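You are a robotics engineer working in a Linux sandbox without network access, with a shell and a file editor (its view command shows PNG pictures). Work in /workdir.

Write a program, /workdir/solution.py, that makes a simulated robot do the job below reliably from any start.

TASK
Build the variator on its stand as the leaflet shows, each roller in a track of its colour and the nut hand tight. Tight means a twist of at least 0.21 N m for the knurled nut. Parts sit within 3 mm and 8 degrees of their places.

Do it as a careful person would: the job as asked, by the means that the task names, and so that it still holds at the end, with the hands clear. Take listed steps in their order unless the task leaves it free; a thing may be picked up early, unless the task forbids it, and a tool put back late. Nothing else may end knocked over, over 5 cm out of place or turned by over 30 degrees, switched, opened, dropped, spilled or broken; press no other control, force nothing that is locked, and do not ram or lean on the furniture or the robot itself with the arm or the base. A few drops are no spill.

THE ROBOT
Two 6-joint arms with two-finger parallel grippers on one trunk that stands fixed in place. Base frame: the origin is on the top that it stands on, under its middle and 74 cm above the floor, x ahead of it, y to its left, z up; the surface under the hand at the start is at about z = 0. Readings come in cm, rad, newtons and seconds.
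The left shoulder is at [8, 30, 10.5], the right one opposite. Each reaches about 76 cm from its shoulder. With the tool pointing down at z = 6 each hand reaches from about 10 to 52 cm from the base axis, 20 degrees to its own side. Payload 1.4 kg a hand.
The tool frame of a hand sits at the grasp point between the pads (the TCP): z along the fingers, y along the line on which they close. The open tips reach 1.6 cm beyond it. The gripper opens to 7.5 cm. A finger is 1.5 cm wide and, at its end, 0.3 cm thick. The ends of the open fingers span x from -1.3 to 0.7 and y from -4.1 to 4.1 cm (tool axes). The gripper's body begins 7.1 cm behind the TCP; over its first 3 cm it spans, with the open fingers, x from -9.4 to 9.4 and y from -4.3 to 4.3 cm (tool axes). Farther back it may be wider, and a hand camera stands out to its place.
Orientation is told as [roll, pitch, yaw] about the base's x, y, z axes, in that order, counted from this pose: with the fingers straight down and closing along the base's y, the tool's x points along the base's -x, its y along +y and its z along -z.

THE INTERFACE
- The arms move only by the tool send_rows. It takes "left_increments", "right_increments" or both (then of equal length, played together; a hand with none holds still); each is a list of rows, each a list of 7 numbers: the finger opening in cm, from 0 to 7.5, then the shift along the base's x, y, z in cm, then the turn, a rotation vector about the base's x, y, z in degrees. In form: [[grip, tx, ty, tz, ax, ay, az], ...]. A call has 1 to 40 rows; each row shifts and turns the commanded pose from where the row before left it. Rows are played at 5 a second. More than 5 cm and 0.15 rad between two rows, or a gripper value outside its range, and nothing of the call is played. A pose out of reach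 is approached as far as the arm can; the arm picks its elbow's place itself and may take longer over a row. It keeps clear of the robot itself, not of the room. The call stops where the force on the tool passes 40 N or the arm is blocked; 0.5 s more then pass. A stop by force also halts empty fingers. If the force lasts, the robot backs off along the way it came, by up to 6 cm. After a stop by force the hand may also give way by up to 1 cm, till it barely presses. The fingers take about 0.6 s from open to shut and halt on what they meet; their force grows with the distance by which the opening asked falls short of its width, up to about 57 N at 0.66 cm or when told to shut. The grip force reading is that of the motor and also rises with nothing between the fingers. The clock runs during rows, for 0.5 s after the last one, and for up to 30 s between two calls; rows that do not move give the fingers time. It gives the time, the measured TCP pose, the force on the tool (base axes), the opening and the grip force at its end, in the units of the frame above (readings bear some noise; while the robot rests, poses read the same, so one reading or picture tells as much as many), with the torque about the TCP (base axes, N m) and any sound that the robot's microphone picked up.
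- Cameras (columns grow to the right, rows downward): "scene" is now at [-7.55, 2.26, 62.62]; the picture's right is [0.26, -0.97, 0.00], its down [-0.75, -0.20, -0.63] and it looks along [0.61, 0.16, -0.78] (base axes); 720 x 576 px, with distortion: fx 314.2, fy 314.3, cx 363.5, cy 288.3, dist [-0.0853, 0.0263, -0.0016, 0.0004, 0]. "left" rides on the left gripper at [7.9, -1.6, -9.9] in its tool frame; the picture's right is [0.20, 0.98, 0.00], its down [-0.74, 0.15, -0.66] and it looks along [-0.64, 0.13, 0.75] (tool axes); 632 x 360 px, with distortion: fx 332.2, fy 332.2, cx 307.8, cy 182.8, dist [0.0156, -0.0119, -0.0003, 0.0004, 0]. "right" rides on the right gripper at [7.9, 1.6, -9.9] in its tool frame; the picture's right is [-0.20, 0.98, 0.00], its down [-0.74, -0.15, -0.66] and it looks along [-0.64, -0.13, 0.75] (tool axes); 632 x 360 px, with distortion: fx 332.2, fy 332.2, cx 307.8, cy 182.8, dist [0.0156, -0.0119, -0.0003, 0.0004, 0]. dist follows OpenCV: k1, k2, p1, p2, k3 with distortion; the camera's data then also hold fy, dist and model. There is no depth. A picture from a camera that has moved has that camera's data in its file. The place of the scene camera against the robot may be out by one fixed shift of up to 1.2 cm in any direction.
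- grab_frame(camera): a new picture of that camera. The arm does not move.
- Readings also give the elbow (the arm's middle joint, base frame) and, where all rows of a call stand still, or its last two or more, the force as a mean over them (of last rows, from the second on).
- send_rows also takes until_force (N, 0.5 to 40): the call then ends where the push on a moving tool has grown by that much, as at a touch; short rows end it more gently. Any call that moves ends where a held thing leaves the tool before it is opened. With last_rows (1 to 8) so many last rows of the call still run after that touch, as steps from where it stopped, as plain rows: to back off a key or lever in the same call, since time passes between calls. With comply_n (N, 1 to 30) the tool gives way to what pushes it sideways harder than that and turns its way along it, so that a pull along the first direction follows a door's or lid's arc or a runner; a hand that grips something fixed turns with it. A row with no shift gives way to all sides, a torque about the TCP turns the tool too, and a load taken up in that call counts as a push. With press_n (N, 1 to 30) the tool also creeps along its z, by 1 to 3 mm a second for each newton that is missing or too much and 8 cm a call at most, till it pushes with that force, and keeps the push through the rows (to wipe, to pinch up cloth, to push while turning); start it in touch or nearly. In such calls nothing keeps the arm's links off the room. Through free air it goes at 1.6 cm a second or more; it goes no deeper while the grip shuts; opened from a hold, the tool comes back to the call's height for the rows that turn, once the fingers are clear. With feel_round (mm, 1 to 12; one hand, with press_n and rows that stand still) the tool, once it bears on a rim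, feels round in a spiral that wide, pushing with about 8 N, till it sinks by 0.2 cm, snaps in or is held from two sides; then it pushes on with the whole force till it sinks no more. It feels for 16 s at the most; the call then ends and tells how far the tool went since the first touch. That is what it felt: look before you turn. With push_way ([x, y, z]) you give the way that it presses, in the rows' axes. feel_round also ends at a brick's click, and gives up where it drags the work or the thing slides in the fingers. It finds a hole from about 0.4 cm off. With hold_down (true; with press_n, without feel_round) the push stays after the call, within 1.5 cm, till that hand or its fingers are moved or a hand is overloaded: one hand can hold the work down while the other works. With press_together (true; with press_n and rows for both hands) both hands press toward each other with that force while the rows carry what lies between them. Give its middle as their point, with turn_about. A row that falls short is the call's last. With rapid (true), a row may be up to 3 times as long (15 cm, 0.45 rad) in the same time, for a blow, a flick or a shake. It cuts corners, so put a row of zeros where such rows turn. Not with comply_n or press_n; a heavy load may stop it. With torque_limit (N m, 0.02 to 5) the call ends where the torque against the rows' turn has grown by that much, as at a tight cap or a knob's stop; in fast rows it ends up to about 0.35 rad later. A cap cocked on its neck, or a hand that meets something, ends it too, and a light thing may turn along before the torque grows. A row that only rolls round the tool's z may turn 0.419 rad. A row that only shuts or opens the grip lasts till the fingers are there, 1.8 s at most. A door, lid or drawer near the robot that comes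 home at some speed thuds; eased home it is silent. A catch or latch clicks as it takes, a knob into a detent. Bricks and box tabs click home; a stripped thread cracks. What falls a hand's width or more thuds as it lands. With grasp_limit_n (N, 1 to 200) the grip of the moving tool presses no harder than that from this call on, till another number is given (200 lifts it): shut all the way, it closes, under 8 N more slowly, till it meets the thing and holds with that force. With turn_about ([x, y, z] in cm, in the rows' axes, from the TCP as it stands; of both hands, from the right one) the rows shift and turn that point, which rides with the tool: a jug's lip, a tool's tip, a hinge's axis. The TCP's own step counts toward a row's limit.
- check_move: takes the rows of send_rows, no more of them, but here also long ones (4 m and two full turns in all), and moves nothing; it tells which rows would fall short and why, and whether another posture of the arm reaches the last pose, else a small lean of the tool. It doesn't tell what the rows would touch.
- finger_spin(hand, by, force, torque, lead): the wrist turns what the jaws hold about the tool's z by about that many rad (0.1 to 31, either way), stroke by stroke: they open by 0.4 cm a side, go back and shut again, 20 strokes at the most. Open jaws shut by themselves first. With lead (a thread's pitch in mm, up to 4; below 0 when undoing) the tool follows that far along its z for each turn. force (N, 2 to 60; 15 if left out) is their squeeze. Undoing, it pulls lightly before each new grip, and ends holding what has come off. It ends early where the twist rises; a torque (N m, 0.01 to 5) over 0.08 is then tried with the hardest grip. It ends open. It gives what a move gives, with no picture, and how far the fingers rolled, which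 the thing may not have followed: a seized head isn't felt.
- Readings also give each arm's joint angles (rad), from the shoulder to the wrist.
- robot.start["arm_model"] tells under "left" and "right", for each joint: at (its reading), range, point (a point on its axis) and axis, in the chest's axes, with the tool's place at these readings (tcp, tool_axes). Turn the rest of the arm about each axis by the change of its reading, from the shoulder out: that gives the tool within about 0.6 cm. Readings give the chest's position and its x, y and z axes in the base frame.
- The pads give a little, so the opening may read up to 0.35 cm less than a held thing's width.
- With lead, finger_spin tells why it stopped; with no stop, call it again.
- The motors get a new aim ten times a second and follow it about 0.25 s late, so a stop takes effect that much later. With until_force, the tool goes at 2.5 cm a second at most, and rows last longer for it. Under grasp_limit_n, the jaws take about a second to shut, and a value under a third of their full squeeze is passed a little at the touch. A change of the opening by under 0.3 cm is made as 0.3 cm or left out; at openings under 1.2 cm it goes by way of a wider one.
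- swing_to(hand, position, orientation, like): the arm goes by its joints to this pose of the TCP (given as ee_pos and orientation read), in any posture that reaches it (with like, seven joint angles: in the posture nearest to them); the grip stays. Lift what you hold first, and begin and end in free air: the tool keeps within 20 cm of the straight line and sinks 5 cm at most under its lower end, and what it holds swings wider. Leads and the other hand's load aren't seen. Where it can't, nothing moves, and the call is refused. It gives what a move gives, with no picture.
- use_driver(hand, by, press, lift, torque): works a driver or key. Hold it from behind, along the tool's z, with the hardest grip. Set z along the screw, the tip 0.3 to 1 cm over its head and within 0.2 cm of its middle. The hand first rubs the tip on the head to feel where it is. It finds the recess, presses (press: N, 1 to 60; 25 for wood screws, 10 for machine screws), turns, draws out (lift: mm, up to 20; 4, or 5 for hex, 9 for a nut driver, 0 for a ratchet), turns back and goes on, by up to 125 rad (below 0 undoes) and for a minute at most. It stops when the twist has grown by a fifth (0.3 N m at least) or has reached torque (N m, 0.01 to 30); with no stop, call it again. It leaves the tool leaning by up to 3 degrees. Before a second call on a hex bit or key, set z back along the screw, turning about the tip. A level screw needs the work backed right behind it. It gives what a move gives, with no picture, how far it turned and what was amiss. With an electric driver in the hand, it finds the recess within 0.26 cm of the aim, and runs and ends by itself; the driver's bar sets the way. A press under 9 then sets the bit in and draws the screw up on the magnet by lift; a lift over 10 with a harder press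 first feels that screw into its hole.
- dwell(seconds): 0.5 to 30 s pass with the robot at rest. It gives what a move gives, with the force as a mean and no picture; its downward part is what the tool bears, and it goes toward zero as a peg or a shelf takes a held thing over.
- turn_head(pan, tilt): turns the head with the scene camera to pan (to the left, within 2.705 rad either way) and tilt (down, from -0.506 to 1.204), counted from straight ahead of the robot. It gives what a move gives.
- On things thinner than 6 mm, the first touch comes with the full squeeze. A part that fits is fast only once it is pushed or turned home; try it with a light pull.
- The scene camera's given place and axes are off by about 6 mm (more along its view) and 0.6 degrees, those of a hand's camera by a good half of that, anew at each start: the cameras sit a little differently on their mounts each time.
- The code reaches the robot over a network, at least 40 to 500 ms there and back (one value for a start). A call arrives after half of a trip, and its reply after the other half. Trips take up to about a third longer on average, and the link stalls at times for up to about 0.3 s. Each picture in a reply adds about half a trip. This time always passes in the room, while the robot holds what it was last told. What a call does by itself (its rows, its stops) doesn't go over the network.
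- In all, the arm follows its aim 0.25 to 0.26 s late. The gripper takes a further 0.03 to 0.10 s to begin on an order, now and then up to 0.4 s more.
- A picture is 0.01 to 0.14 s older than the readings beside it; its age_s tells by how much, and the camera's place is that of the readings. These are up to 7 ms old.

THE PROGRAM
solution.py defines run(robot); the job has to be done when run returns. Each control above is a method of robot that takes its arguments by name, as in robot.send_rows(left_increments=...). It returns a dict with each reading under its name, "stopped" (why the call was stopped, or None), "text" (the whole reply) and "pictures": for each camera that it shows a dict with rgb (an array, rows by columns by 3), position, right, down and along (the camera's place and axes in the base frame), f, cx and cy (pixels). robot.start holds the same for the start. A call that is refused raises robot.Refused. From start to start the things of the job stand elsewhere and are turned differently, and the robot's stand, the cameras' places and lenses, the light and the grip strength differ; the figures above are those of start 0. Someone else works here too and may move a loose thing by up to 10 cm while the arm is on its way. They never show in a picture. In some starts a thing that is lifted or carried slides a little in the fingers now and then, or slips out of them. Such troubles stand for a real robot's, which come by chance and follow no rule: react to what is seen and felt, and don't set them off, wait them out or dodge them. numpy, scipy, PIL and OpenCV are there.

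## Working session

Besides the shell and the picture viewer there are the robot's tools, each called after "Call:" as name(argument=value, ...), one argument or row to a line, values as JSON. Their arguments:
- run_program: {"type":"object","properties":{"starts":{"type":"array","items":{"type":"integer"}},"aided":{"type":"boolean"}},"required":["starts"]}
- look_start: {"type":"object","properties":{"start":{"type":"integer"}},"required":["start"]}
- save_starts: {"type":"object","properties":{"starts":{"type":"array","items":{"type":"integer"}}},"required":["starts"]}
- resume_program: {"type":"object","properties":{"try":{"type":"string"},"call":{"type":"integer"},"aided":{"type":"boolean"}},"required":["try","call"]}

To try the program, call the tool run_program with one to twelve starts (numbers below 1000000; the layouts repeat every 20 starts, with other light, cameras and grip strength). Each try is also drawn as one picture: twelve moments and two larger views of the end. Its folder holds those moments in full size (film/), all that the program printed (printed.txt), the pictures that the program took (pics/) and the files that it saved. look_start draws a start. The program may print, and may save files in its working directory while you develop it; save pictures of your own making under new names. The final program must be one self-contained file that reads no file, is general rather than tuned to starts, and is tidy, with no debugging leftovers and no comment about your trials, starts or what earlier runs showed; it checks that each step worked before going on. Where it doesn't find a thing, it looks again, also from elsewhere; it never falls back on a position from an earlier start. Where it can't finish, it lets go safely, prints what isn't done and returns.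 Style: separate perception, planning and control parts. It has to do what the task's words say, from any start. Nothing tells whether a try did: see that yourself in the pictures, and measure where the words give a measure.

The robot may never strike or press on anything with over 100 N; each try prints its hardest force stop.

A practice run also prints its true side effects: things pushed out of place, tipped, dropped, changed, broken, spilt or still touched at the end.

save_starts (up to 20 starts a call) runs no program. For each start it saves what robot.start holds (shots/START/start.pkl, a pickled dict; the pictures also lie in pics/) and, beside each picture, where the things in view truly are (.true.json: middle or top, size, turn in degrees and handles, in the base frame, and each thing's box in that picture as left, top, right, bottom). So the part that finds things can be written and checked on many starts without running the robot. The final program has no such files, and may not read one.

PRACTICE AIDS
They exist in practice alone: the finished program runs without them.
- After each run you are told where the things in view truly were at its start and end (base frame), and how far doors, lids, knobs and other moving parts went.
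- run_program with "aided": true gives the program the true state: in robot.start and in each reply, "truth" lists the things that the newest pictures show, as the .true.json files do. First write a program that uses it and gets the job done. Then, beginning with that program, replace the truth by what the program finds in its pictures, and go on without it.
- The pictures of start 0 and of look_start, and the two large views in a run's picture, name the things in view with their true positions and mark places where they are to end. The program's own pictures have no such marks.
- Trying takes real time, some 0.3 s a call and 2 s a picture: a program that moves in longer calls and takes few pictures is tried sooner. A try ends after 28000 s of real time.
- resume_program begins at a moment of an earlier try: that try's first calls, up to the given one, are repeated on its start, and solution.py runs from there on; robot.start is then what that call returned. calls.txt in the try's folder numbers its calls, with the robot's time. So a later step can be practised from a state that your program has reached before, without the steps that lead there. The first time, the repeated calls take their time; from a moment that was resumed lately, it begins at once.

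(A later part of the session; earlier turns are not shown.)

```bash
cd /workdir/dev; cat src/f_armmodel.py src/g_planning.py
```

```text
# ======================================================================================
# Planning: the arm's kinematics and their calibration
# ======================================================================================

DOWN = pose_of(np.diag([-1.0, 1.0, -1.0]))  # the tool pointing down, its camera on the -x side
MOVING = [0, 1, 3, 4, 5, 6]  # of the seven joint readings


class ArmModel:
    """Turns joint readings into tool poses, both as the robot reads them and as they truly are."""

    # Errors: joint zeros (6), sag of the joints under load (6), the base (5), the hand (6).
    USUAL = np.r_[np.zeros(9), radians([0.6, 0.6]), np.zeros(12)]
    DOUBT = np.r_[radians([1.2] + [2.3] * 5), radians([0.01] + [0.5] * 4 + [0.1]),
                  [1.2, 1.2, 0.3], radians([0.8, 0.8]), [0.07] * 3, radians([0.25] * 3)]

    def __init__(self, start, side):
        model, chest = start["arm_model"][side], np.array(start["chest position"])
        self.axes = np.array(model["axis"], float)[MOVING]
        self.axes /= norm(self.axes, axis=1)[:, None]
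        self.points = np.array(model["point"])[MOVING] + chest
        self.zero, self.limits = np.array(model["at"])[MOVING], np.array(model["range"])[MOVING]
        self.home = pose_of(Rotation.from_matrix(np.transpose(model["tool_axes"])).as_matrix(), model["tcp"] + chest)
        self.base = self.points[0] * [1, 1, 0]
        self.errors = self.USUAL.copy()

    def _chain(self, joints):
        """The tool poses, and each joint's axis and a point on it, for rows of joint angles."""
        total = np.tile(np.eye(4), (len(joints), 1, 1))
        axes, points = [], []
        for axis, point, angle in zip(self.axes, self.points, (joints - self.zero).T):
            axes.append(total[:, :3, :3] @ axis)
            points.append(total[:, :3, :3] @ point + total[:, :3, 3])
            link = np.tile(np.eye(4), (len(joints), 1, 1))
            link[:, :3, :3] = Rotation.from_rotvec(angle[:, None] * axis).as_matrix()
            link[:, :3, 3] = point - link[:, :3, :3] @ point
            total = total @ link
        return total @ self.home, np.stack(axes, 1), np.stack(points, 1)

    def read_poses(self, joints):
        return self._chain(np.atleast_2d(joints))[0]

    def true_poses(self, joints):
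        joints, errors = np.atleast_2d(joints), self.errors
        poses, axes, points = self._chain(joints)
        weight = poses[:, :3, 3] - 12 * poses[:, :3, 2]
        load = (np.cross(weight[:, None] - points, -UP) * axes).sum(-1) / 30
        base = moved(np.eye(4), np.r_[errors[12:17], 0], self.base)
        return base @ self._chain(joints + errors[:6] + errors[6:12] * load)[0] @ moved(np.eye(4), errors[17:])

    def solve(self, goals, guess=None, poses_of=None):
        """Joint readings for these true poses, and how far (rad) each stays within the arm's limits."""
        goals, poses_of = np.reshape(goals, (-1, 4, 4)), poses_of or self.true_poses
        joints = self._guess(goals) if guess is None else np.tile(guess, (len(goals), 1))
        todo = np.arange(len(goals))
        for _ in range(16):
            poses = poses_of(joints[todo])
            rotation = Rotation.from_matrix(goals[todo, :3, :3] @ poses[:, :3, :3].transpose(0, 2, 1))
            miss = np.c_[goals[todo, :3, 3] - poses[:, :3, 3], rotation.as_rotvec()]
            off = norm(miss, axis=1) > 3e-4
            todo, miss = todo[off], miss[off]
            if not len(todo):
                break
            poses, axes, points = self._chain(joints[todo])
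            rows = np.concatenate([np.cross(axes, poses[:, None, :3, 3] - points), axes], -1)
            step = np.linalg.solve(rows @ rows.transpose(0, 2, 1) + 1e-6 * np.eye(6), rows @ miss[..., None])[..., 0]
            joints[todo] += step / np.maximum(1, np.abs(step).max(1, keepdims=True) / 0.5)
        room = np.minimum(joints - self.limits[:, 0], self.limits[:, 1] - joints).min(1)
        room = np.minimum(room, joints[:, 2] - 0.45)
        room[todo] = -1
        return joints, room

    def _guess(self, goals):
        wrists = goals[:, :3, 3] - 16.6 * goals[:, :3, 2] - 4.4 * goals[:, :3, 0] - self.base
        joints = np.tile([0, 0.2, 1.8, 1.2, pi / 2, 0], (len(goals), 1))
        joints[:, 0] = heading(wrists.T) * np.sign(self.axes[0, 2])
        change = self.read_poses(joints)[:, :3, :3].transpose(0, 2, 1) @ goals[:, :3, :3]
        roll = np.arctan2(change[:, 1, 0] - change[:, 0, 1], change[:, 0, 0] + change[:, 1, 1])
        joints[:, 5] = roll * np.sign(self.axes[5] @ self.home[:3, 2])
        return joints

    def calibrate(self, joints, seen, stand):
        """Fits the errors so that the stand, seen at these poses in the tool frame, is upright at `stand`."""
        def misses(scaled):
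            self.errors = self.USUAL + scaled * self.DOUBT
            stands = self.true_poses(joints) @ seen
            return np.r_[((stands @ np.r_[STAND.middle, 1])[:, :3] - apply(stand, STAND.middle)).ravel() / 0.06,
                         stands[:, :2, 2].ravel() / radians(0.25)]
        scaled = (self.errors - self.USUAL) / self.DOUBT
        scaled = least_squares(lambda x: np.r_[np.arcsinh(misses(x)), x], scaled).x
        return np.abs(misses(scaled)).max()


# ======================================================================================
# Planning: viewpoints, routes and grips
# ======================================================================================

CRUISE = 10.6  # what the hand carries passes over the shaft at this height
ROOM = 0.04  # the joints keep this far from their limits
LEANS = radians([-10, 0, 8, 15, 22, 29, 36])


def lowest(poses, opening, load=None):
    """The height of the lowest point of the hand and its load at each pose."""
    points = Gripper(opening).corners
    if load:
        points = np.vstack([points, apply(load[1], np.vstack([load[0].cloud, np.zeros(3)]))])
    poses = np.reshape(poses, (-1, 4, 4))
    return (poses[:, 2, :3] @ points.T).min(1) + poses[:, 2, 3]


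def clearance(pose, gripper, obstacles):
    near = apply(inv(pose), obstacles)
    return gripper.clearance(near[norm(near + 7 * UP, axis=1) < 16])


def viewpoint(model, target, sight, obstacles, height, roll=0.0, lean=0.15, sway=0.0):
    """A tool pose that has `target` at `sight` in the tool frame, or farther off so as to stay above `height`."""
    way = spin(heading(target - model.base))
    poses = np.array([shift(target) @ way @ turn(sway, 0, 0) @ turn(0, -lean - more, 0) @ spin(roll) @ DOWN
                      @ shift(-np.array(sight) - back * UP)
                      for more in radians(np.arange(0, 50, 5)) for back in range(7)])
    for pose in poses[(model.solve(poses)[1] > ROOM) & (lowest(poses, OPEN) > height)]:
        if clearance(pose, Gripper(OPEN), obstacles) > 1.0:
            return pose
    return None


def climb(model, joints, opening, load, height):
    """Joint rows that lift the hand and its load to `height`, leaning outward where the wrist needs it."""
    pose = model.true_poses(joints)[0]
    outward = np.cross(pose[:3, 3] - model.base, UP)
    rows, lean, rise = [joints], 0.0, 0.0
    while (missing := height - lowest(model.true_poses(rows[-1]), opening, load)[0]) > 0.05 and rise < 25:
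        rise += min(missing + 0.05, 1.6)
        leans = lean + radians(np.arange(0, 12, 1.5))
        found, room = model.solve([moved(pose, np.r_[0, 0, rise, a * outward / norm(outward)], FINGERTIP)
                                   for a in leans], rows[-1])
        best = np.minimum(room, ROOM).argmax()
        rows.append(found[best])
        lean = leans[best]
    return rows


def sweep(model, start, end):
    """Joint rows from `start` to `end`, eased at both ends and short enough to be played."""
    count = 1
    while True:
        ease = np.linspace(0, 1, count + 1)
        rows = start + (end - start) * (ease - 0.08 * np.sin(2 * pi * ease))[:, None]
        poses = model.read_poses(rows)
        steps = np.array([step_between(a, b) for a, b in zip(poses, poses[1:])])
        excess = max(norm(steps[:, :3], axis=1).max() / 3.5, norm(steps[:, 3:], axis=1).max() / 0.125)
        if excess <= 1:
            return list(rows[1:])
        count = max(count + 1, int(count * excess))


def route(model, start, end, opening, load, obstacles):
    """Joint rows from `start` to `end`: straight there if that is near and free, else over everything."""
    direct = sweep(model, start, end)
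    poses = model.true_poses(np.array([start] + direct))
    heights, gripper = lowest(poses, opening, load), Gripper(opening)
    if not load and norm(poses[-1, :2, 3] - poses[0, :2, 3]) < 6 and heights.min() > min(heights[[0, -1]]) - 0.3:
        if all(clearance(pose, gripper, obstacles) > 0.7 for pose in poses[1:-1]):
            return direct
    for height in CRUISE + np.arange(0, 6, 1.0):
        up, down = (climb(model, joints, opening, load, height) for joints in (start, end))
        over = sweep(model, up[-1], down[-1])
        if lowest(model.true_poses(np.array(over)), opening, load).min() > CRUISE - 0.2:
            break
    rows = up + [down[-1]] + down[-2::-1]
    return [row for a, b in zip(rows, rows[1:]) for row in sweep(model, a, b)]


def holding(tip, way, lean):
    """The tool pose with its fingertips at `tip`, heading `way` and leaning about the closing line."""
    return shift(tip) @ spin(way) @ turn(0, -lean, 0) @ DOWN @ shift(-FINGERTIP)


def grips_on(kind):
    """Tool poses on the upright part, in its frame, each with what it costs."""
    leans = [0.0] if kind.shape is NUT else LEANS
    ways = list(product(kind.headings, leans))
    poses = [holding((kind.floor + 0.57 * abs(np.sin(lean))) * UP, way, lean) for way, lean in ways]
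    return np.array(poses), np.array([((lean - 0.25) / 0.45) ** 2 for _, lean in ways])


def strain(model, poses, rise):
    """What it costs to take each pose and to go `rise` straight up from it; infinite if out of reach."""
    shape = np.shape(poses)[:-2]
    joints, room = model.solve(poses)
    room = np.minimum(room, model.solve(shift(0, 0, rise) @ np.reshape(poses, (-1, 4, 4)))[1])
    cost = 0.06 / np.maximum(room, ROOM) + 0.25 * joints[:, 5] ** 2 + 2 * (joints[:, 4] - pi / 2) ** 2
    return np.where(room > ROOM, cost, np.inf).reshape(shape)


def crowding(pose, opening, obstacles, least):
    """What it costs that things are near the hand at this pose; infinite if nearer than `least`."""
    gap = clearance(shift(0, 0, 0.25) @ pose, Gripper(opening), obstacles)
    return np.inf if gap < least else 2 * max(0.0, 0.8 - gap)


@dataclass
class Transfer:
    """One hand takes a part with the tool at `grip` (in the part's frame) and brings it to `goal`."""
    side: str
    grip: np.ndarray
    goal: np.ndarray
    cost: float
    final: bool = True


def cheapest(costs, extra):
    """The index and cost of the cheapest entry once the slow `extra(*index)`, never below 0, is added."""
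    best, least = None, np.inf
    for flat in np.argsort(costs, axis=None)[:300]:
        index = np.unravel_index(flat, costs.shape)
        if costs[index] >= least:
            break
        if (cost := costs[index] + extra(*index)) < least:
            best, least = index, cost
    return best, least


def plan_seating(models, kind, pose, seats, rise, obstacles):
    """The best way to bring the part from `pose` straight to one of its seats, or None."""
    grips, costs = grips_on(kind)
    plans = []
    for side, model in models.items():
        taking = costs + strain(model, pose @ grips, 1.8)
        able = np.flatnonzero(np.isfinite(taking))
        if not len(able):
            continue
        table = taking[able, None] + strain(model, np.array(seats)[None] @ grips[able, None], rise)
        index, cost = cheapest(table, lambda g, s: crowding(pose @ grips[able[g]], kind.width + 1.0, obstacles, 0.15)
                               + crowding(seats[s] @ grips[able[g]], kind.width + 0.3, obstacles, 0.05))
        if index:
            plans.append(Transfer(side, grips[able[index[0]]], seats[index[1]], cost))
    return min(plans, key=lambda plan: plan.cost, default=None)
```

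```bash
cd /workdir/dev; cat src/h_arm.py src/i_job.py
```

```text
# ======================================================================================
# Control: one arm
# ======================================================================================

FRICTION = np.array([2.2, 3.6, 4.2, 2.8, 2.4, 2.4]) * 1e-3  # how far each joint trails its command
SHUT, OPEN = 0.0, 7.5


class Arm:
    """Moves a hand to true poses, making up for the joints' errors and friction."""

    def __init__(self, robot, side):
        self.robot, self.side = robot, side
        self.model = ArmModel(robot.start, side)
        self._read(robot.start)
        self.wanted, self.command = self.joints.copy(), self.joints.copy()
        self.way = np.zeros(6)  # the side of its friction on which each joint is driven
        self.order = OPEN
        self.load = None  # (shape, pose in the tool frame) of what the hand holds
        self.read_mount = inv(self.read_pose) @ Picture(robot.start["pictures"][side]).pose
        self.mount = self.read_mount

    def _read(self, reply):
        rotation = Rotation.from_euler("xyz", reply[f"{self.side}_orientation"]).as_matrix()
        self.read_pose = pose_of(rotation, reply[f"{self.side}_ee_pos"]) @ DOWN
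        guess = np.array(reply[f"{self.side}_joint angles"])[MOVING]
        self.joints = self.model.solve(self.read_pose, guess, self.model.read_poses)[0][0]
        self.width = reply[f"{self.side}_grip_width"]
        self.reply = reply

    @property
    def pose(self):
        return self.model.true_poses(self.joints)[0]

    def look(self):
        """A picture from the hand's camera, at its true pose."""
        picture = Picture(self.robot.grab_frame(camera=self.side)["pictures"][self.side])
        picture.read_pose, picture.read_mount = picture.pose, inv(self.read_pose) @ picture.pose
        picture.gripper = Gripper(self.width)
        self.place_picture(picture)
        return picture

    def place_picture(self, picture):
        picture.joints = self.model.solve(picture.read_pose @ inv(self.read_mount), self.joints,
                                          self.model.read_poses)[0][0]
        picture.tool = self.model.true_poses(picture.joints)[0]
        picture.pose = picture.tool @ self.mount
        picture.screens = [(picture.gripper, picture.tool)]

    def play(self, path, hold=0, free=True, **options):
        """Drives the joints through the rows of `path`. `free` says that the hand ends out of touch."""
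        slack = self.command - self.wanted - FRICTION * self.way
        commands = [self.command]
        for joints in path:
            change = joints - self.wanted
            self.way = np.where(np.abs(change) > 3e-4, np.sign(change), self.way)
            self.wanted = joints
            commands.append(joints + slack + FRICTION * self.way)
        poses = self.model.read_poses(np.array(commands + commands[-1:] * hold))
        steps = [step_between(a, b) for a, b in zip(poses, poses[1:])]
        rows = [[float(self.order), *step[:3].tolist(), *np.degrees(step[3:]).tolist()] for step in steps]
        self.command = commands[-1]
        for first in range(0, len(rows), 40):
            self._read(self.robot.send_rows(**{f"{self.side}_increments": rows[first:first + 40]}, **options))
            if self.reply["stopped"]:
                self.restart()
                return False
        if free:
            self.wanted = self.joints.copy()
        return True

    def restart(self):
        """Takes the command to be where the hand is, as it is after a stop or a move of the robot's own."""
        self.wanted, self.command, self.way = self.joints.copy(), self.joints.copy(), np.zeros(6)

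    def along(self, poses, **options):
        joints, room = self.model.solve(np.array(poses), self.wanted)
        if room.min() < -0.03:
            raise Trouble(f"the {self.side} arm cannot reach that far")
        return self.play(joints, **options)

    def line(self, goal, pace=0.6, **options):
        """A straight move at `pace` cm a row."""
        start = self.model.true_poses(self.wanted)[0]
        step = step_between(start, goal, FINGERTIP)
        count = int(max(norm(step[:3]) / pace, norm(step[3:]) / 0.08)) + 1
        return self.along([moved(start, step * (k + 1) / count, FINGERTIP) for k in range(count)], **options)

    def settle(self, goal, tolerance=0.05, tries=4):
        """Corrects until the fingertips read within `tolerance` of the goal across, and twice that in height."""
        for _ in range(tries):
            miss = step_between(self.pose, goal, FINGERTIP)
            if norm(miss[:3] * [1, 1, 0.5]) < tolerance and norm(miss[3:]) < radians(0.6):
                break
            self.line(goal, 0.4, hold=1)

    def fingers(self, opening, rows=1, **options):
        self.order = opening
        self.play([], hold=rows, free=False, **options)


# ======================================================================================
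# The job
# ======================================================================================

PARKED = np.array([0.0, -0.45, 2.1, 0.45, pi / 2, 0.0])  # joints: out of the way and out of the scene picture
STAND_VIEWS = radians([(0, 10, 0), (-70, 5, -15), (-100, 28, 10), (0, 35, 0), (100, 28, -10), (70, 5, 15), (0, -8, 0)])
ON_COLLAR = shift(0, 0, 3.0)
IN_TRACK = shift(2.85, 0, 1.95)
ON_BUSH = shift(0, 0, 2.6)
IN_NOTCH = shift(4.1, 0, 1.0)
ON_PLATE = shift(0, 0, 8.2)


@dataclass(eq=False)
class Piece:
    """Something that is on the stand, or the stand itself."""
    shape: Shape
    pose: np.ndarray


@dataclass
class Seat:
    """Where a part belongs: at `offset` from the piece `on`. It first meets something `entry` above there."""
    on: Piece
    offset: np.ndarray
    entry: float

    @property
    def pose(self):
        return self.on.pose @ self.offset


class Job:
    def __init__(self, robot):
        self.robot = robot
        self.arms = {side: Arm(robot, side) for side in SIDES}
        self.models = {side: arm.model for side, arm in self.arms.items()}
        self.built = []
        self.loose = []
        self.fences = np.zeros((0, 3))

    # ---- moving about

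    def obstacles(self, but=None):
        clouds = [self.fences] + [apply(piece.pose, piece.shape.cloud) for piece in self.built]
        return np.vstack(clouds + [thing.cloud for thing in self.loose if thing is not but])

    def go_joints(self, arm, joints):
        arm.play(route(arm.model, arm.wanted, joints, arm.width, arm.load, self.obstacles()), hold=1)

    def park(self, arm):
        if np.abs(arm.joints - PARKED).max() > 0.1:
            self.go_joints(arm, PARKED)

    def go(self, arm, pose):
        for other in self.arms.values():
            if other is not arm:
                self.park(other)
        joints, room = arm.model.solve(pose)
        if room[0] < -0.02:
            raise Trouble(f"the {arm.side} arm cannot reach that far")
        self.go_joints(arm, joints[0])

    def look(self, arm, but=None):
        picture = arm.look()
        picture.screens += [(piece.shape, piece.pose) for piece in self.built if piece is not but]
        return picture

    # ---- looking

    def calibrate(self, arm):
        stand = self.built[0].pose
        pictures, seen = [], []
        first = Picture(self.robot.start["pictures"][arm.side])
        first.gripper = Gripper(arm.width)
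        arm.mount = sight_fingers([first], arm.read_mount).pose
        for roll, lean, sway in STAND_VIEWS:
            pose = viewpoint(arm.model, apply(stand, 4 * UP), (-2.5, 0, 9), self.obstacles(),
                             10.5 if pictures else 12.5, roll, lean, sway)
            if pose is None:
                continue
            self.go(arm, pose)
            picture = arm.look()
            fit = sight_stand(picture, stand, 3.5 if len(pictures) < 2 else 1.6)
            note('stand', arm.side, fit.score, step_between(stand, fit.pose), show=(picture, [(STAND, fit.pose)]))  # DEBUG
            if fit.score > 0.25:
                pictures.append(picture)
                seen.append(inv(picture.pose) @ fit.pose)
                arm.model.calibrate(np.array([p.joints for p in pictures]), arm.mount @ np.array(seen), stand)
        if len(pictures) < 4:
            raise Trouble(f"the {arm.side} camera does not show the stand")
        mounts = [step_between(arm.read_mount, picture.read_mount) for picture in pictures]
        arm.read_mount = moved(arm.read_mount, np.mean(mounts, 0))
        arm.mount = sight_fingers(pictures, arm.mount).pose
        for picture in pictures:
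            arm.place_picture(picture)
        worst = arm.model.calibrate(np.array([p.joints for p in pictures]), arm.mount @ np.array(seen), stand)
        note('calibrated', worst, np.degrees(arm.model.errors[:12]), arm.model.errors[12:15], np.degrees(arm.model.errors[15:17]), np.std(mounts, 0) * [1, 1, 1, 57, 57, 57])  # DEBUG

    def examine(self, thing):
        """Looks at a loose thing from close by."""
        sight = (-2.5, 0, 7.5) if thing.kind.shape.radius > 3 else (0, 0, 5.5)
        for arm in sorted(self.arms.values(), key=lambda arm: norm(thing.place - arm.model.base)):
            pose = viewpoint(arm.model, thing.place, sight, self.obstacles(thing), thing.place[2] + 3)
            if pose is not None:
                arm.order = OPEN
                self.go(arm, pose)
                picture = self.look(arm)
                fit = sight_loose([picture], thing.kind, thing.place)
                note('examine', thing.kind.name, fit.score, thing.place, fit.pose[:3, 3], np.degrees(tilt_of(fit.pose)), show=(picture, [(thing.kind.shape, fit.pose)]))  # DEBUG
                return fit
        return None

    def resight(self, picture, piece):
        screens = picture.screens
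        picture.screens = [screen for screen in screens if screen[1] is not piece.pose]
        fit = sight_again([picture], piece.shape, piece.pose, spread(0.3, 0.2, 0.4, 3))
        picture.screens = screens
        note('  resight', fit.score, step_between(piece.pose, fit.pose) * [1, 1, 1, 57, 57, 57])  # DEBUG
        if fit.score > 0.2:
            piece.pose = fit.pose

    # ---- handling

    def take(self, arm, thing, pose, grip):
        """Grips the part that lies at `pose` and lifts it clear."""
        kind = thing.kind
        arm.order = kind.width + 1.4
        self.go(arm, shift(0, 0, 1.8) @ pose @ grip)
        picture = self.look(arm)
        fit = sight_again([picture], kind.shape, pose, spread(0.4, 0.12, 1.5, 4), 0.8)
        note('  again', fit.score, step_between(pose, fit.pose) * [1, 1, 1, 57, 57, 57], show=(picture, [(kind.shape, fit.pose)]))  # DEBUG
        pose = fit.pose
        arm.order = kind.width + 1.0
        arm.line(shift(0, 0, 1.0) @ pose @ grip)
        arm.settle(shift(0, 0, 1.0) @ pose @ grip, 0.1, 2)
        arm.line(pose @ grip, 0.3, hold=1, free=False)
        note('  at grip', step_between(pose @ grip, arm.pose) * [1, 1, 1, 57, 57, 57])  # DEBUG
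        arm.fingers(SHUT, 2)
        held = inv(arm.pose) @ pose
        note('  shut', arm.width, arm.reply[arm.side + '_finger_force'], step_between(pose @ grip, arm.pose) * [1, 1, 1, 57, 57, 57])  # DEBUG
        arm.line(shift(0, 0, 1.8) @ pose @ grip, 0.5)
        note('  lifted', arm.width, arm.reply['stopped'])  # DEBUG
        if not kind.width - 0.6 < arm.width < kind.width + 0.3:
            return False
        arm.load = (kind.shape, centred(held, inv(grip), kind.shape.middle))
        self.loose.remove(thing)
        return True

    def aim(self, arm, seat):
        """Looks at the held part and its seat; returns the tool pose that seats it."""
        picture = self.look(arm)
        shape, before = arm.load
        screens, picture.screens = picture.screens, picture.screens[:1]
        fit = sight_held(picture, shape, before)
        arm.load = (shape, fit.pose)
        note('  held', fit.score, step_between(before, fit.pose) * [1, 1, 1, 57, 57, 57])  # DEBUG
        picture.screens = screens + [(shape, picture.tool @ fit.pose)]
        self.resight(picture, seat.on)
        note('  off', step_between(seat.pose, picture.tool @ fit.pose) * [1, 1, 1, 57, 57, 57], show=(picture, [(shape, picture.tool @ fit.pose), (seat.on.shape, seat.on.pose)]))  # DEBUG
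        return seat.pose @ inv(fit.pose)

    def insert(self, arm, seat, clear):
        goal = seat.pose @ inv(arm.load[1])
        self.go(arm, shift(0, 0, clear) @ goal)
        goal = self.aim(arm, seat)
        for attempt in range(4):
            arm.line(shift(0, 0, seat.entry + 0.3) @ goal, 0.5, hold=1)
            arm.settle(shift(0, 0, seat.entry + 0.3) @ goal)
            goal = self.aim(arm, seat)
            arm.settle(shift(0, 0, seat.entry + 0.3) @ goal, 0.035)
            note('  settled', step_between(goal, arm.pose, FINGERTIP) * [1, 1, 1, 57, 57, 57])  # DEBUG
            arm.line(shift(0, 0, seat.entry - 0.8) @ goal, 0.15, hold=1, free=False)
            miss = step_between(goal, arm.pose, FINGERTIP)
            note('  engaged', miss * [1, 1, 1, 57, 57, 57], arm.reply[arm.side + '_ft_force'])  # DEBUG
            if miss[2] < seat.entry - 0.4:
                break
        arm.line(shift(0, 0, -0.5) @ goal, 0.3, hold=1, free=False)
        miss = step_between(goal, arm.pose, FINGERTIP)
        note('  down', miss * [1, 1, 1, 57, 57, 57], arm.reply[arm.side + '_ft_force'], arm.reply['text'].split('chest position')[0][-0:0])  # DEBUG
        return goal

    def let_go(self, arm, kind, rise=2.5):
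        here = arm.pose
        arm.line(here, hold=0, free=False)
        arm.fingers(kind.width + 0.5, 2)
        arm.load = None
        arm.line(shift(0, 0, rise) @ here, 0.6, hold=1)

    def install(self, name, seats, clear):
        kind = KINDS[name]
        thing = min((t for t in self.loose if t.kind is kind), key=lambda t: t.place[0])
        fit = self.examine(thing)
        plan = plan_seating(self.models, kind, fit.pose, [seat.pose for seat in seats], clear, self.obstacles(thing))
        if plan is None:
            raise Trouble(f"no way to seat the {name}")
        seat = min(seats, key=lambda seat: norm(seat.pose - plan.goal))
        arm = self.arms[plan.side]
        note('plan', name, plan.side, plan.cost, 'lean', np.degrees(np.arccos(-plan.grip[2, 2])), arm.model.solve(np.array([fit.pose, plan.goal]) @ plan.grip)[0])  # DEBUG
        if not self.take(arm, thing, fit.pose, plan.grip):
            raise Trouble(f"missed the {name}")
        self.insert(arm, seat, clear)
        self.let_go(arm, kind)
        picture = self.look(arm)
        fit = sight_again([picture], kind.shape, seat.pose, spread(0.3, 0.4, 3, 4))
        note('placed', name, fit.score, step_between(seat.pose, fit.pose) * [1, 1, 1, 57, 57, 57], show=(picture, [(kind.shape, fit.pose)]))  # DEBUG
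        self.built.append(Piece(kind.shape, fit.pose))
        return seat

    def run(self):
        for arm in self.arms.values():
            self.park(arm)
        stand, self.loose = survey(self.robot)
        stand = Piece(STAND, stand)
        self.built.append(stand)
        for side in ("right", "left"):
            self.calibrate(self.arms[side])
        self.install("bush", [Seat(stand, ON_COLLAR @ spin(a), 6.25) for a in angles(12)], 7.0)
        way = heading(stand.pose[:3, 3] - self.models["right"].base)
        self.install("pulley", [Seat(stand, ON_COLLAR @ spin(way + a), 4.0) for a in angles(6)], 6.9)
        pulley = self.built[-1]
        for name, start in (("red roller", -pi / 6), ("blue roller", pi / 6)):
            free = list(angles(3) + start)
            while free:
                seats = [Seat(pulley, spin(a) @ IN_TRACK @ spin(b), 1.25) for a in free for b in (0, pi)]
                seat = self.install(name, seats, 2.3)
                free.pop([s is seat for s in seats].index(True) // 2)
        self.install("ramp plate", [Seat(pulley, ON_BUSH @ spin(a), 2.15) for a in angles(3)], 3.2)
        plate = self.built[-1]
        free = list(angles(3))
        while free:
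            seats = [Seat(plate, spin(a) @ IN_NOTCH, 1.3) for a in free]
            seat = self.install("slide piece", seats, 2.3)
            free.pop([s is seat for s in seats].index(True))


def run(robot):
    try:
        Job(robot).run()
    except Trouble as trouble:
        print("Not done:", trouble)
```

```bash
cd /workdir/dev; cat lib.py replay.py truthpose.py t3.py mont.py; ls ../runs ../runs/006_start13 ../shots/0 ../shots/0/pics; cat ../shots/0/pics/000_scene.true.json | head -80
```

```text
import glob,pickle,os,time
for _f in sorted(glob.glob('/workdir/dev/src/*.py')): exec(compile(open(_f).read(),_f,'exec'))
from mont import mont
np.set_printoptions(precision=2,suppress=True,linewidth=200)
def overlay(pic,items,scale=3,pad=14,gamma=.8,crop=True,text=''):
    im=cv2.resize((255*(pic.rgb[...,::-1]/255.)**gamma).astype(np.uint8),None,fx=scale,fy=scale,interpolation=cv2.INTER_CUBIC);al=[]
    for (shape,pose),c in zip(items,[(255,0,255),(0,255,0),(255,255,0),(0,255,255)]*4):
        uv=pic.edges_of(shape,pose)[1];al.append(uv)
        for p in uv: cv2.circle(im,tuple(int(x) for x in np.round(((p+.5)*scale-.5)*16)),int(6*scale),c,-1,cv2.LINE_AA,4)
    al=np.vstack(al) if al else []
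    if crop and len(al):
        lo=(np.maximum(al.min(0)-pad,0)*scale).astype(int);hi=((al.max(0)+pad)*scale).astype(int);im=im[lo[1]:hi[1],lo[0]:hi[0]]
    im=im[::-1,::-1].copy();cv2.putText(im,text,(3,14),0,.5,(0,255,255),1,cv2.LINE_AA)
    return im
def fitto(im,w,h):
    s=min(w/im.shape[1],h/im.shape[0]);return cv2.resize(im,None,fx=s,fy=s,interpolation=cv2.INTER_AREA)
import sys
exec(open("/workdir/dev/lib.py").read())
exec(open('/workdir/dev/harness.py').read());OFFLINE=True
def replay(name,upto=None):
    past=pickle.load(open(glob.glob(f'/workdir/runs/{name}*/log.pkl')[0],'rb'))[:upto]
    try: _real_run(Logged(None,past))
    except EOFError as e: print(e)
def shows(idx,out='/workdir/tmp/m.png',cols=3,w=560,h=420,crop=True):
    ims=[]
    for i in idx:
        tag,p,scr,items=_SHOW[i]
        p.screens=[s for s in scr if not any(s[0] is it[0] and norm(s[1]-it[1])<1.0 for it in items)]
        ims.append(fitto(overlay(p,items,crop=crop,text=f'{i} {tag}'),w,h))
    mont(ims,out,cols)
if __name__=='__main__':
    replay(sys.argv[1]);idx=eval('['+sys.argv[2]+']') if len(sys.argv)>2 else []
    if idx: shows(idx)
import json
NAMES={'steel bush':'bush','pulley face':'pulley','knurled nut':'nut'}
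def things_of(s):
    th={}
    for f in glob.glob(f'/workdir/shots/{s}/pics/*.true.json'):
        for t in json.load(open(f))['things']: th[(t['name'],tuple(t['centre']))]=t
    return [{**t,'name':NAMES.get(t['name'],t['name'])} for t in th.values()]
def tpose(t):
    n=t['name'];c=np.array(t['centre'],float)
    if n=='variator stand': return shift(c[0],c[1],0)
    k=KINDS[n];y=radians(t['yaw']-(90 if n in('pulley','ramp plate') else 0))
    return shift(c)@spin(y)@shift(-(np.array([0,0,2.45]) if n=='pulley' else np.array([0,0,1.3]) if n=='ramp plate' else k.shape.middle))
from lib import *
exec(open('truthpose.py').read())
for s in range(20):
    st=pickle.load(open(f'../shots/{s}/start.pkl','rb'));M={k:ArmModel(st,k) for k in SIDES};th=things_of(s)
    S=tpose([t for t in th if t['name']=='variator stand'][0]);t0=time.time()
    def cl(items): return np.vstack([apply(p,sh.cloud) for sh,p in items])
    out=[]
    def tag(p): return '-' if p is None else p.side[0]
    for n,z,rise in(('bush',3,6.6),('pulley',3,6.6),('ramp plate',5.6,2.5),('nut',8.2,1.5)):
        for t in th:
            if t['name']==n: out.append(n[:3]+':'+tag(plan_seating(M,KINDS[n],tpose(t),[S@shift(0,0,z)@spin(a) for a in angles(12 if n!='ramp plate' else 3)],rise,cl([(STAND,S)]))))
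    for yaw in radians([0,15,30,45]):
        Pp=S@shift(0,0,3)@spin(heading(S[:3,3]-M['right'].base)+yaw);ob=cl([(STAND,S),(BUSH,Pp),(PULLEY,Pp)]);o=''
        r=max((t for t in th if t['name']=='red roller'),key=lambda t:t['centre'][1])
        for k in range(6):
            o+=tag(plan_seating(M,KINDS['red roller'],tpose(r),[Pp@spin(pi/6+k*pi/3)@shift(2.8,0,1.95)@spin(a) for a in (0,pi)],1.8,ob))
        o+=' ';Pl=Pp@shift(0,0,2.6);ob=np.vstack([ob,cl([(PLATE,Pl)])])
        for t in [t for t in th if t['name']=='slide piece']:
            o+=''.join(tag(plan_seating(M,KINDS['slide piece'],tpose(t),[Pl@spin(a)@shift(4.1,0,1.0)],1.7,ob)) for a in angles(3))+'/'
        out.append(o)
    print(s,round(norm(S[:2,3]-M['right'].base[:2])),*out,round(time.time()-t0,1),sep='  ')
import sys,cv2,numpy as np,os
def mont(files,out,cols=2,scale=1.0,rot=False):
    ims=[]
    for f in files:
        im=cv2.imread(f) if isinstance(f,str) else f
        if rot: im=im[::-1,::-1].copy()
        if scale!=1: im=cv2.resize(im,None,fx=scale,fy=scale,interpolation=cv2.INTER_CUBIC if scale>1 else cv2.INTER_AREA)
        if isinstance(f,str): cv2.putText(im,os.path.basename(f)[:-4],(5,18),0,0.6,(0,255,255),1)
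        ims.append(im)
    h=max(i.shape[0] for i in ims);w=max(i.shape[1] for i in ims)
    ims=[cv2.copyMakeBorder(i,0,h-i.shape[0],0,w-i.shape[1],0) for i in ims]
    while len(ims)%cols: ims.append(ims[0]*0)
    cv2.imwrite(out,np.vstack([np.hstack(ims[i:i+cols]) for i in range(0,len(ims),cols)]))
if __name__=='__main__':
    mont(sys.argv[5:],sys.argv[1],int(sys.argv[2]),float(sys.argv[3]),sys.argv[4]=='1')
../runs:
002_start1
003_start1
004_start13
005_start15
006_start13

../runs/006_start13:
calls.txt
film
film.png
log.pkl
pics
printed.txt
solution.py

../shots/0:
pics
start.pkl

../shots/0/pics:
000_left.json
000_left.png
000_left.true.json
000_right.json
000_right.png
000_right.true.json
000_scene.json
000_scene.png
000_scene.true.json
{"time_s": 0.0, "things": [{"name": "variator stand", "centre": [25.8, 12.2, 4.6], "size": [15.0, 15.0, 9.2], "yaw": -86.0, "tilt": 0, "foot_top_z": [0.0, 9.3], "box": [328, 311, 397, 375]}, {"name": "steel bush", "centre": [24.3, 33.2, 2.9], "size": [2.4, 2.4, 4.0], "yaw": -179.0, "tilt": 0, "foot_top_z": [0.9, 4.9], "box": [263, 313, 278, 331]}, {"name": "pulley face", "centre": [35.7, 33.9, 3.9], "size": [11.2, 11.2, 4.9], "yaw": -90.0, "tilt": 0, "foot_top_z": [1.4, 6.3], "box": [266, 264, 311, 303]}, {"name": "ramp plate", "centre": [14.7, 42.6, 2.2], "size": [9.3, 9.3, 2.6], "yaw": 30.0, "tilt": 0, "foot_top_z": [0.9, 3.5], "box": [194, 333, 213, 371]}, {"name": "red roller", "centre": [39.5, -6.9, 1.9], "size": [2.0, 2.0, 1.5], "yaw": -2.0, "tilt": 90, "foot_top_z": [0.9, 2.9], "box": [452, 302, 460, 312]}, {"name": "blue roller", "centre": [32.5, -6.6, 1.9], "size": [2.0, 2.0, 1.5], "yaw": -2.0, "tilt": 90, "foot_top_z": [0.9, 2.9], "box": [447, 327, 456, 337]}, {"name": "red roller", "centre": [39.2, -13.9, 1.9], "size":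 [2.0, 2.0, 1.5], "yaw": -2.0, "tilt": 90, "foot_top_z": [0.9, 2.9], "box": [481, 309, 490, 319]}, {"name": "blue roller", "centre": [32.2, -13.6, 1.9], "size": [2.0, 2.0, 1.5], "yaw": -2.0, "tilt": 90, "foot_top_z": [0.9, 2.9], "box": [479, 334, 488, 345]}, {"name": "red roller", "centre": [38.9, -20.9, 1.9], "size": [2.0, 2.0, 1.5], "yaw": -2.0, "tilt": 90, "foot_top_z": [0.9, 2.9], "box": [511, 316, 520, 326]}, {"name": "blue roller", "centre": [31.9, -20.6, 1.9], "size": [2.0, 2.0, 1.5], "yaw": -2.0, "tilt": 90, "foot_top_z": [0.9, 2.9], "box": [511, 341, 521, 352]}, {"name": "slide piece", "centre": [21.7, -2.1, 1.7], "size": [1.2, 1.9, 1.5], "yaw": 19.0, "tilt": 0, "foot_top_z": [0.9, 2.4], "box": [420, 367, 431, 375]}, {"name": "slide piece", "centre": [16.4, -6.8, 1.7], "size": [1.2, 1.9, 1.5], "yaw": 126.0, "tilt": 0, "foot_top_z": [0.9, 2.4], "box": [440, 395, 451, 408]}, {"name": "slide piece", "centre": [24.6, -12.8, 1.7], "size": [1.2, 1.9, 1.5], "yaw": -124.0, "tilt": 0, "foot_top_z": [0.9, 2.4], "box": [473, 363, 485, 376]}, {"name": "knurled nut", "centre": [21.0, -18.2, 1.7], "size": [3.2, 3.2, 1.5], "yaw": -92.0, "tilt": 0, "foot_top_z": [0.9, 2.4], "box": [496, 383, 514, 401]}, {"name": "pulley parts board", "centre": [29.2, 38.4, 1.8], "size": [28.0, 31.0, 3.6], "yaw": -90.0, "tilt": 0, "foot_top_z": [0.0, 3.6], "box": [177, 255, 336, 380]}, {"name": "roller parts board", "centre": [29.6, -15.0, 0.8], "size": [28.0, 31.0, 1.5], "yaw": -92.0, "tilt": 0, "foot_top_z": [0.0, 1.5], "box": [410, 286, 563, 449]}]}
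```

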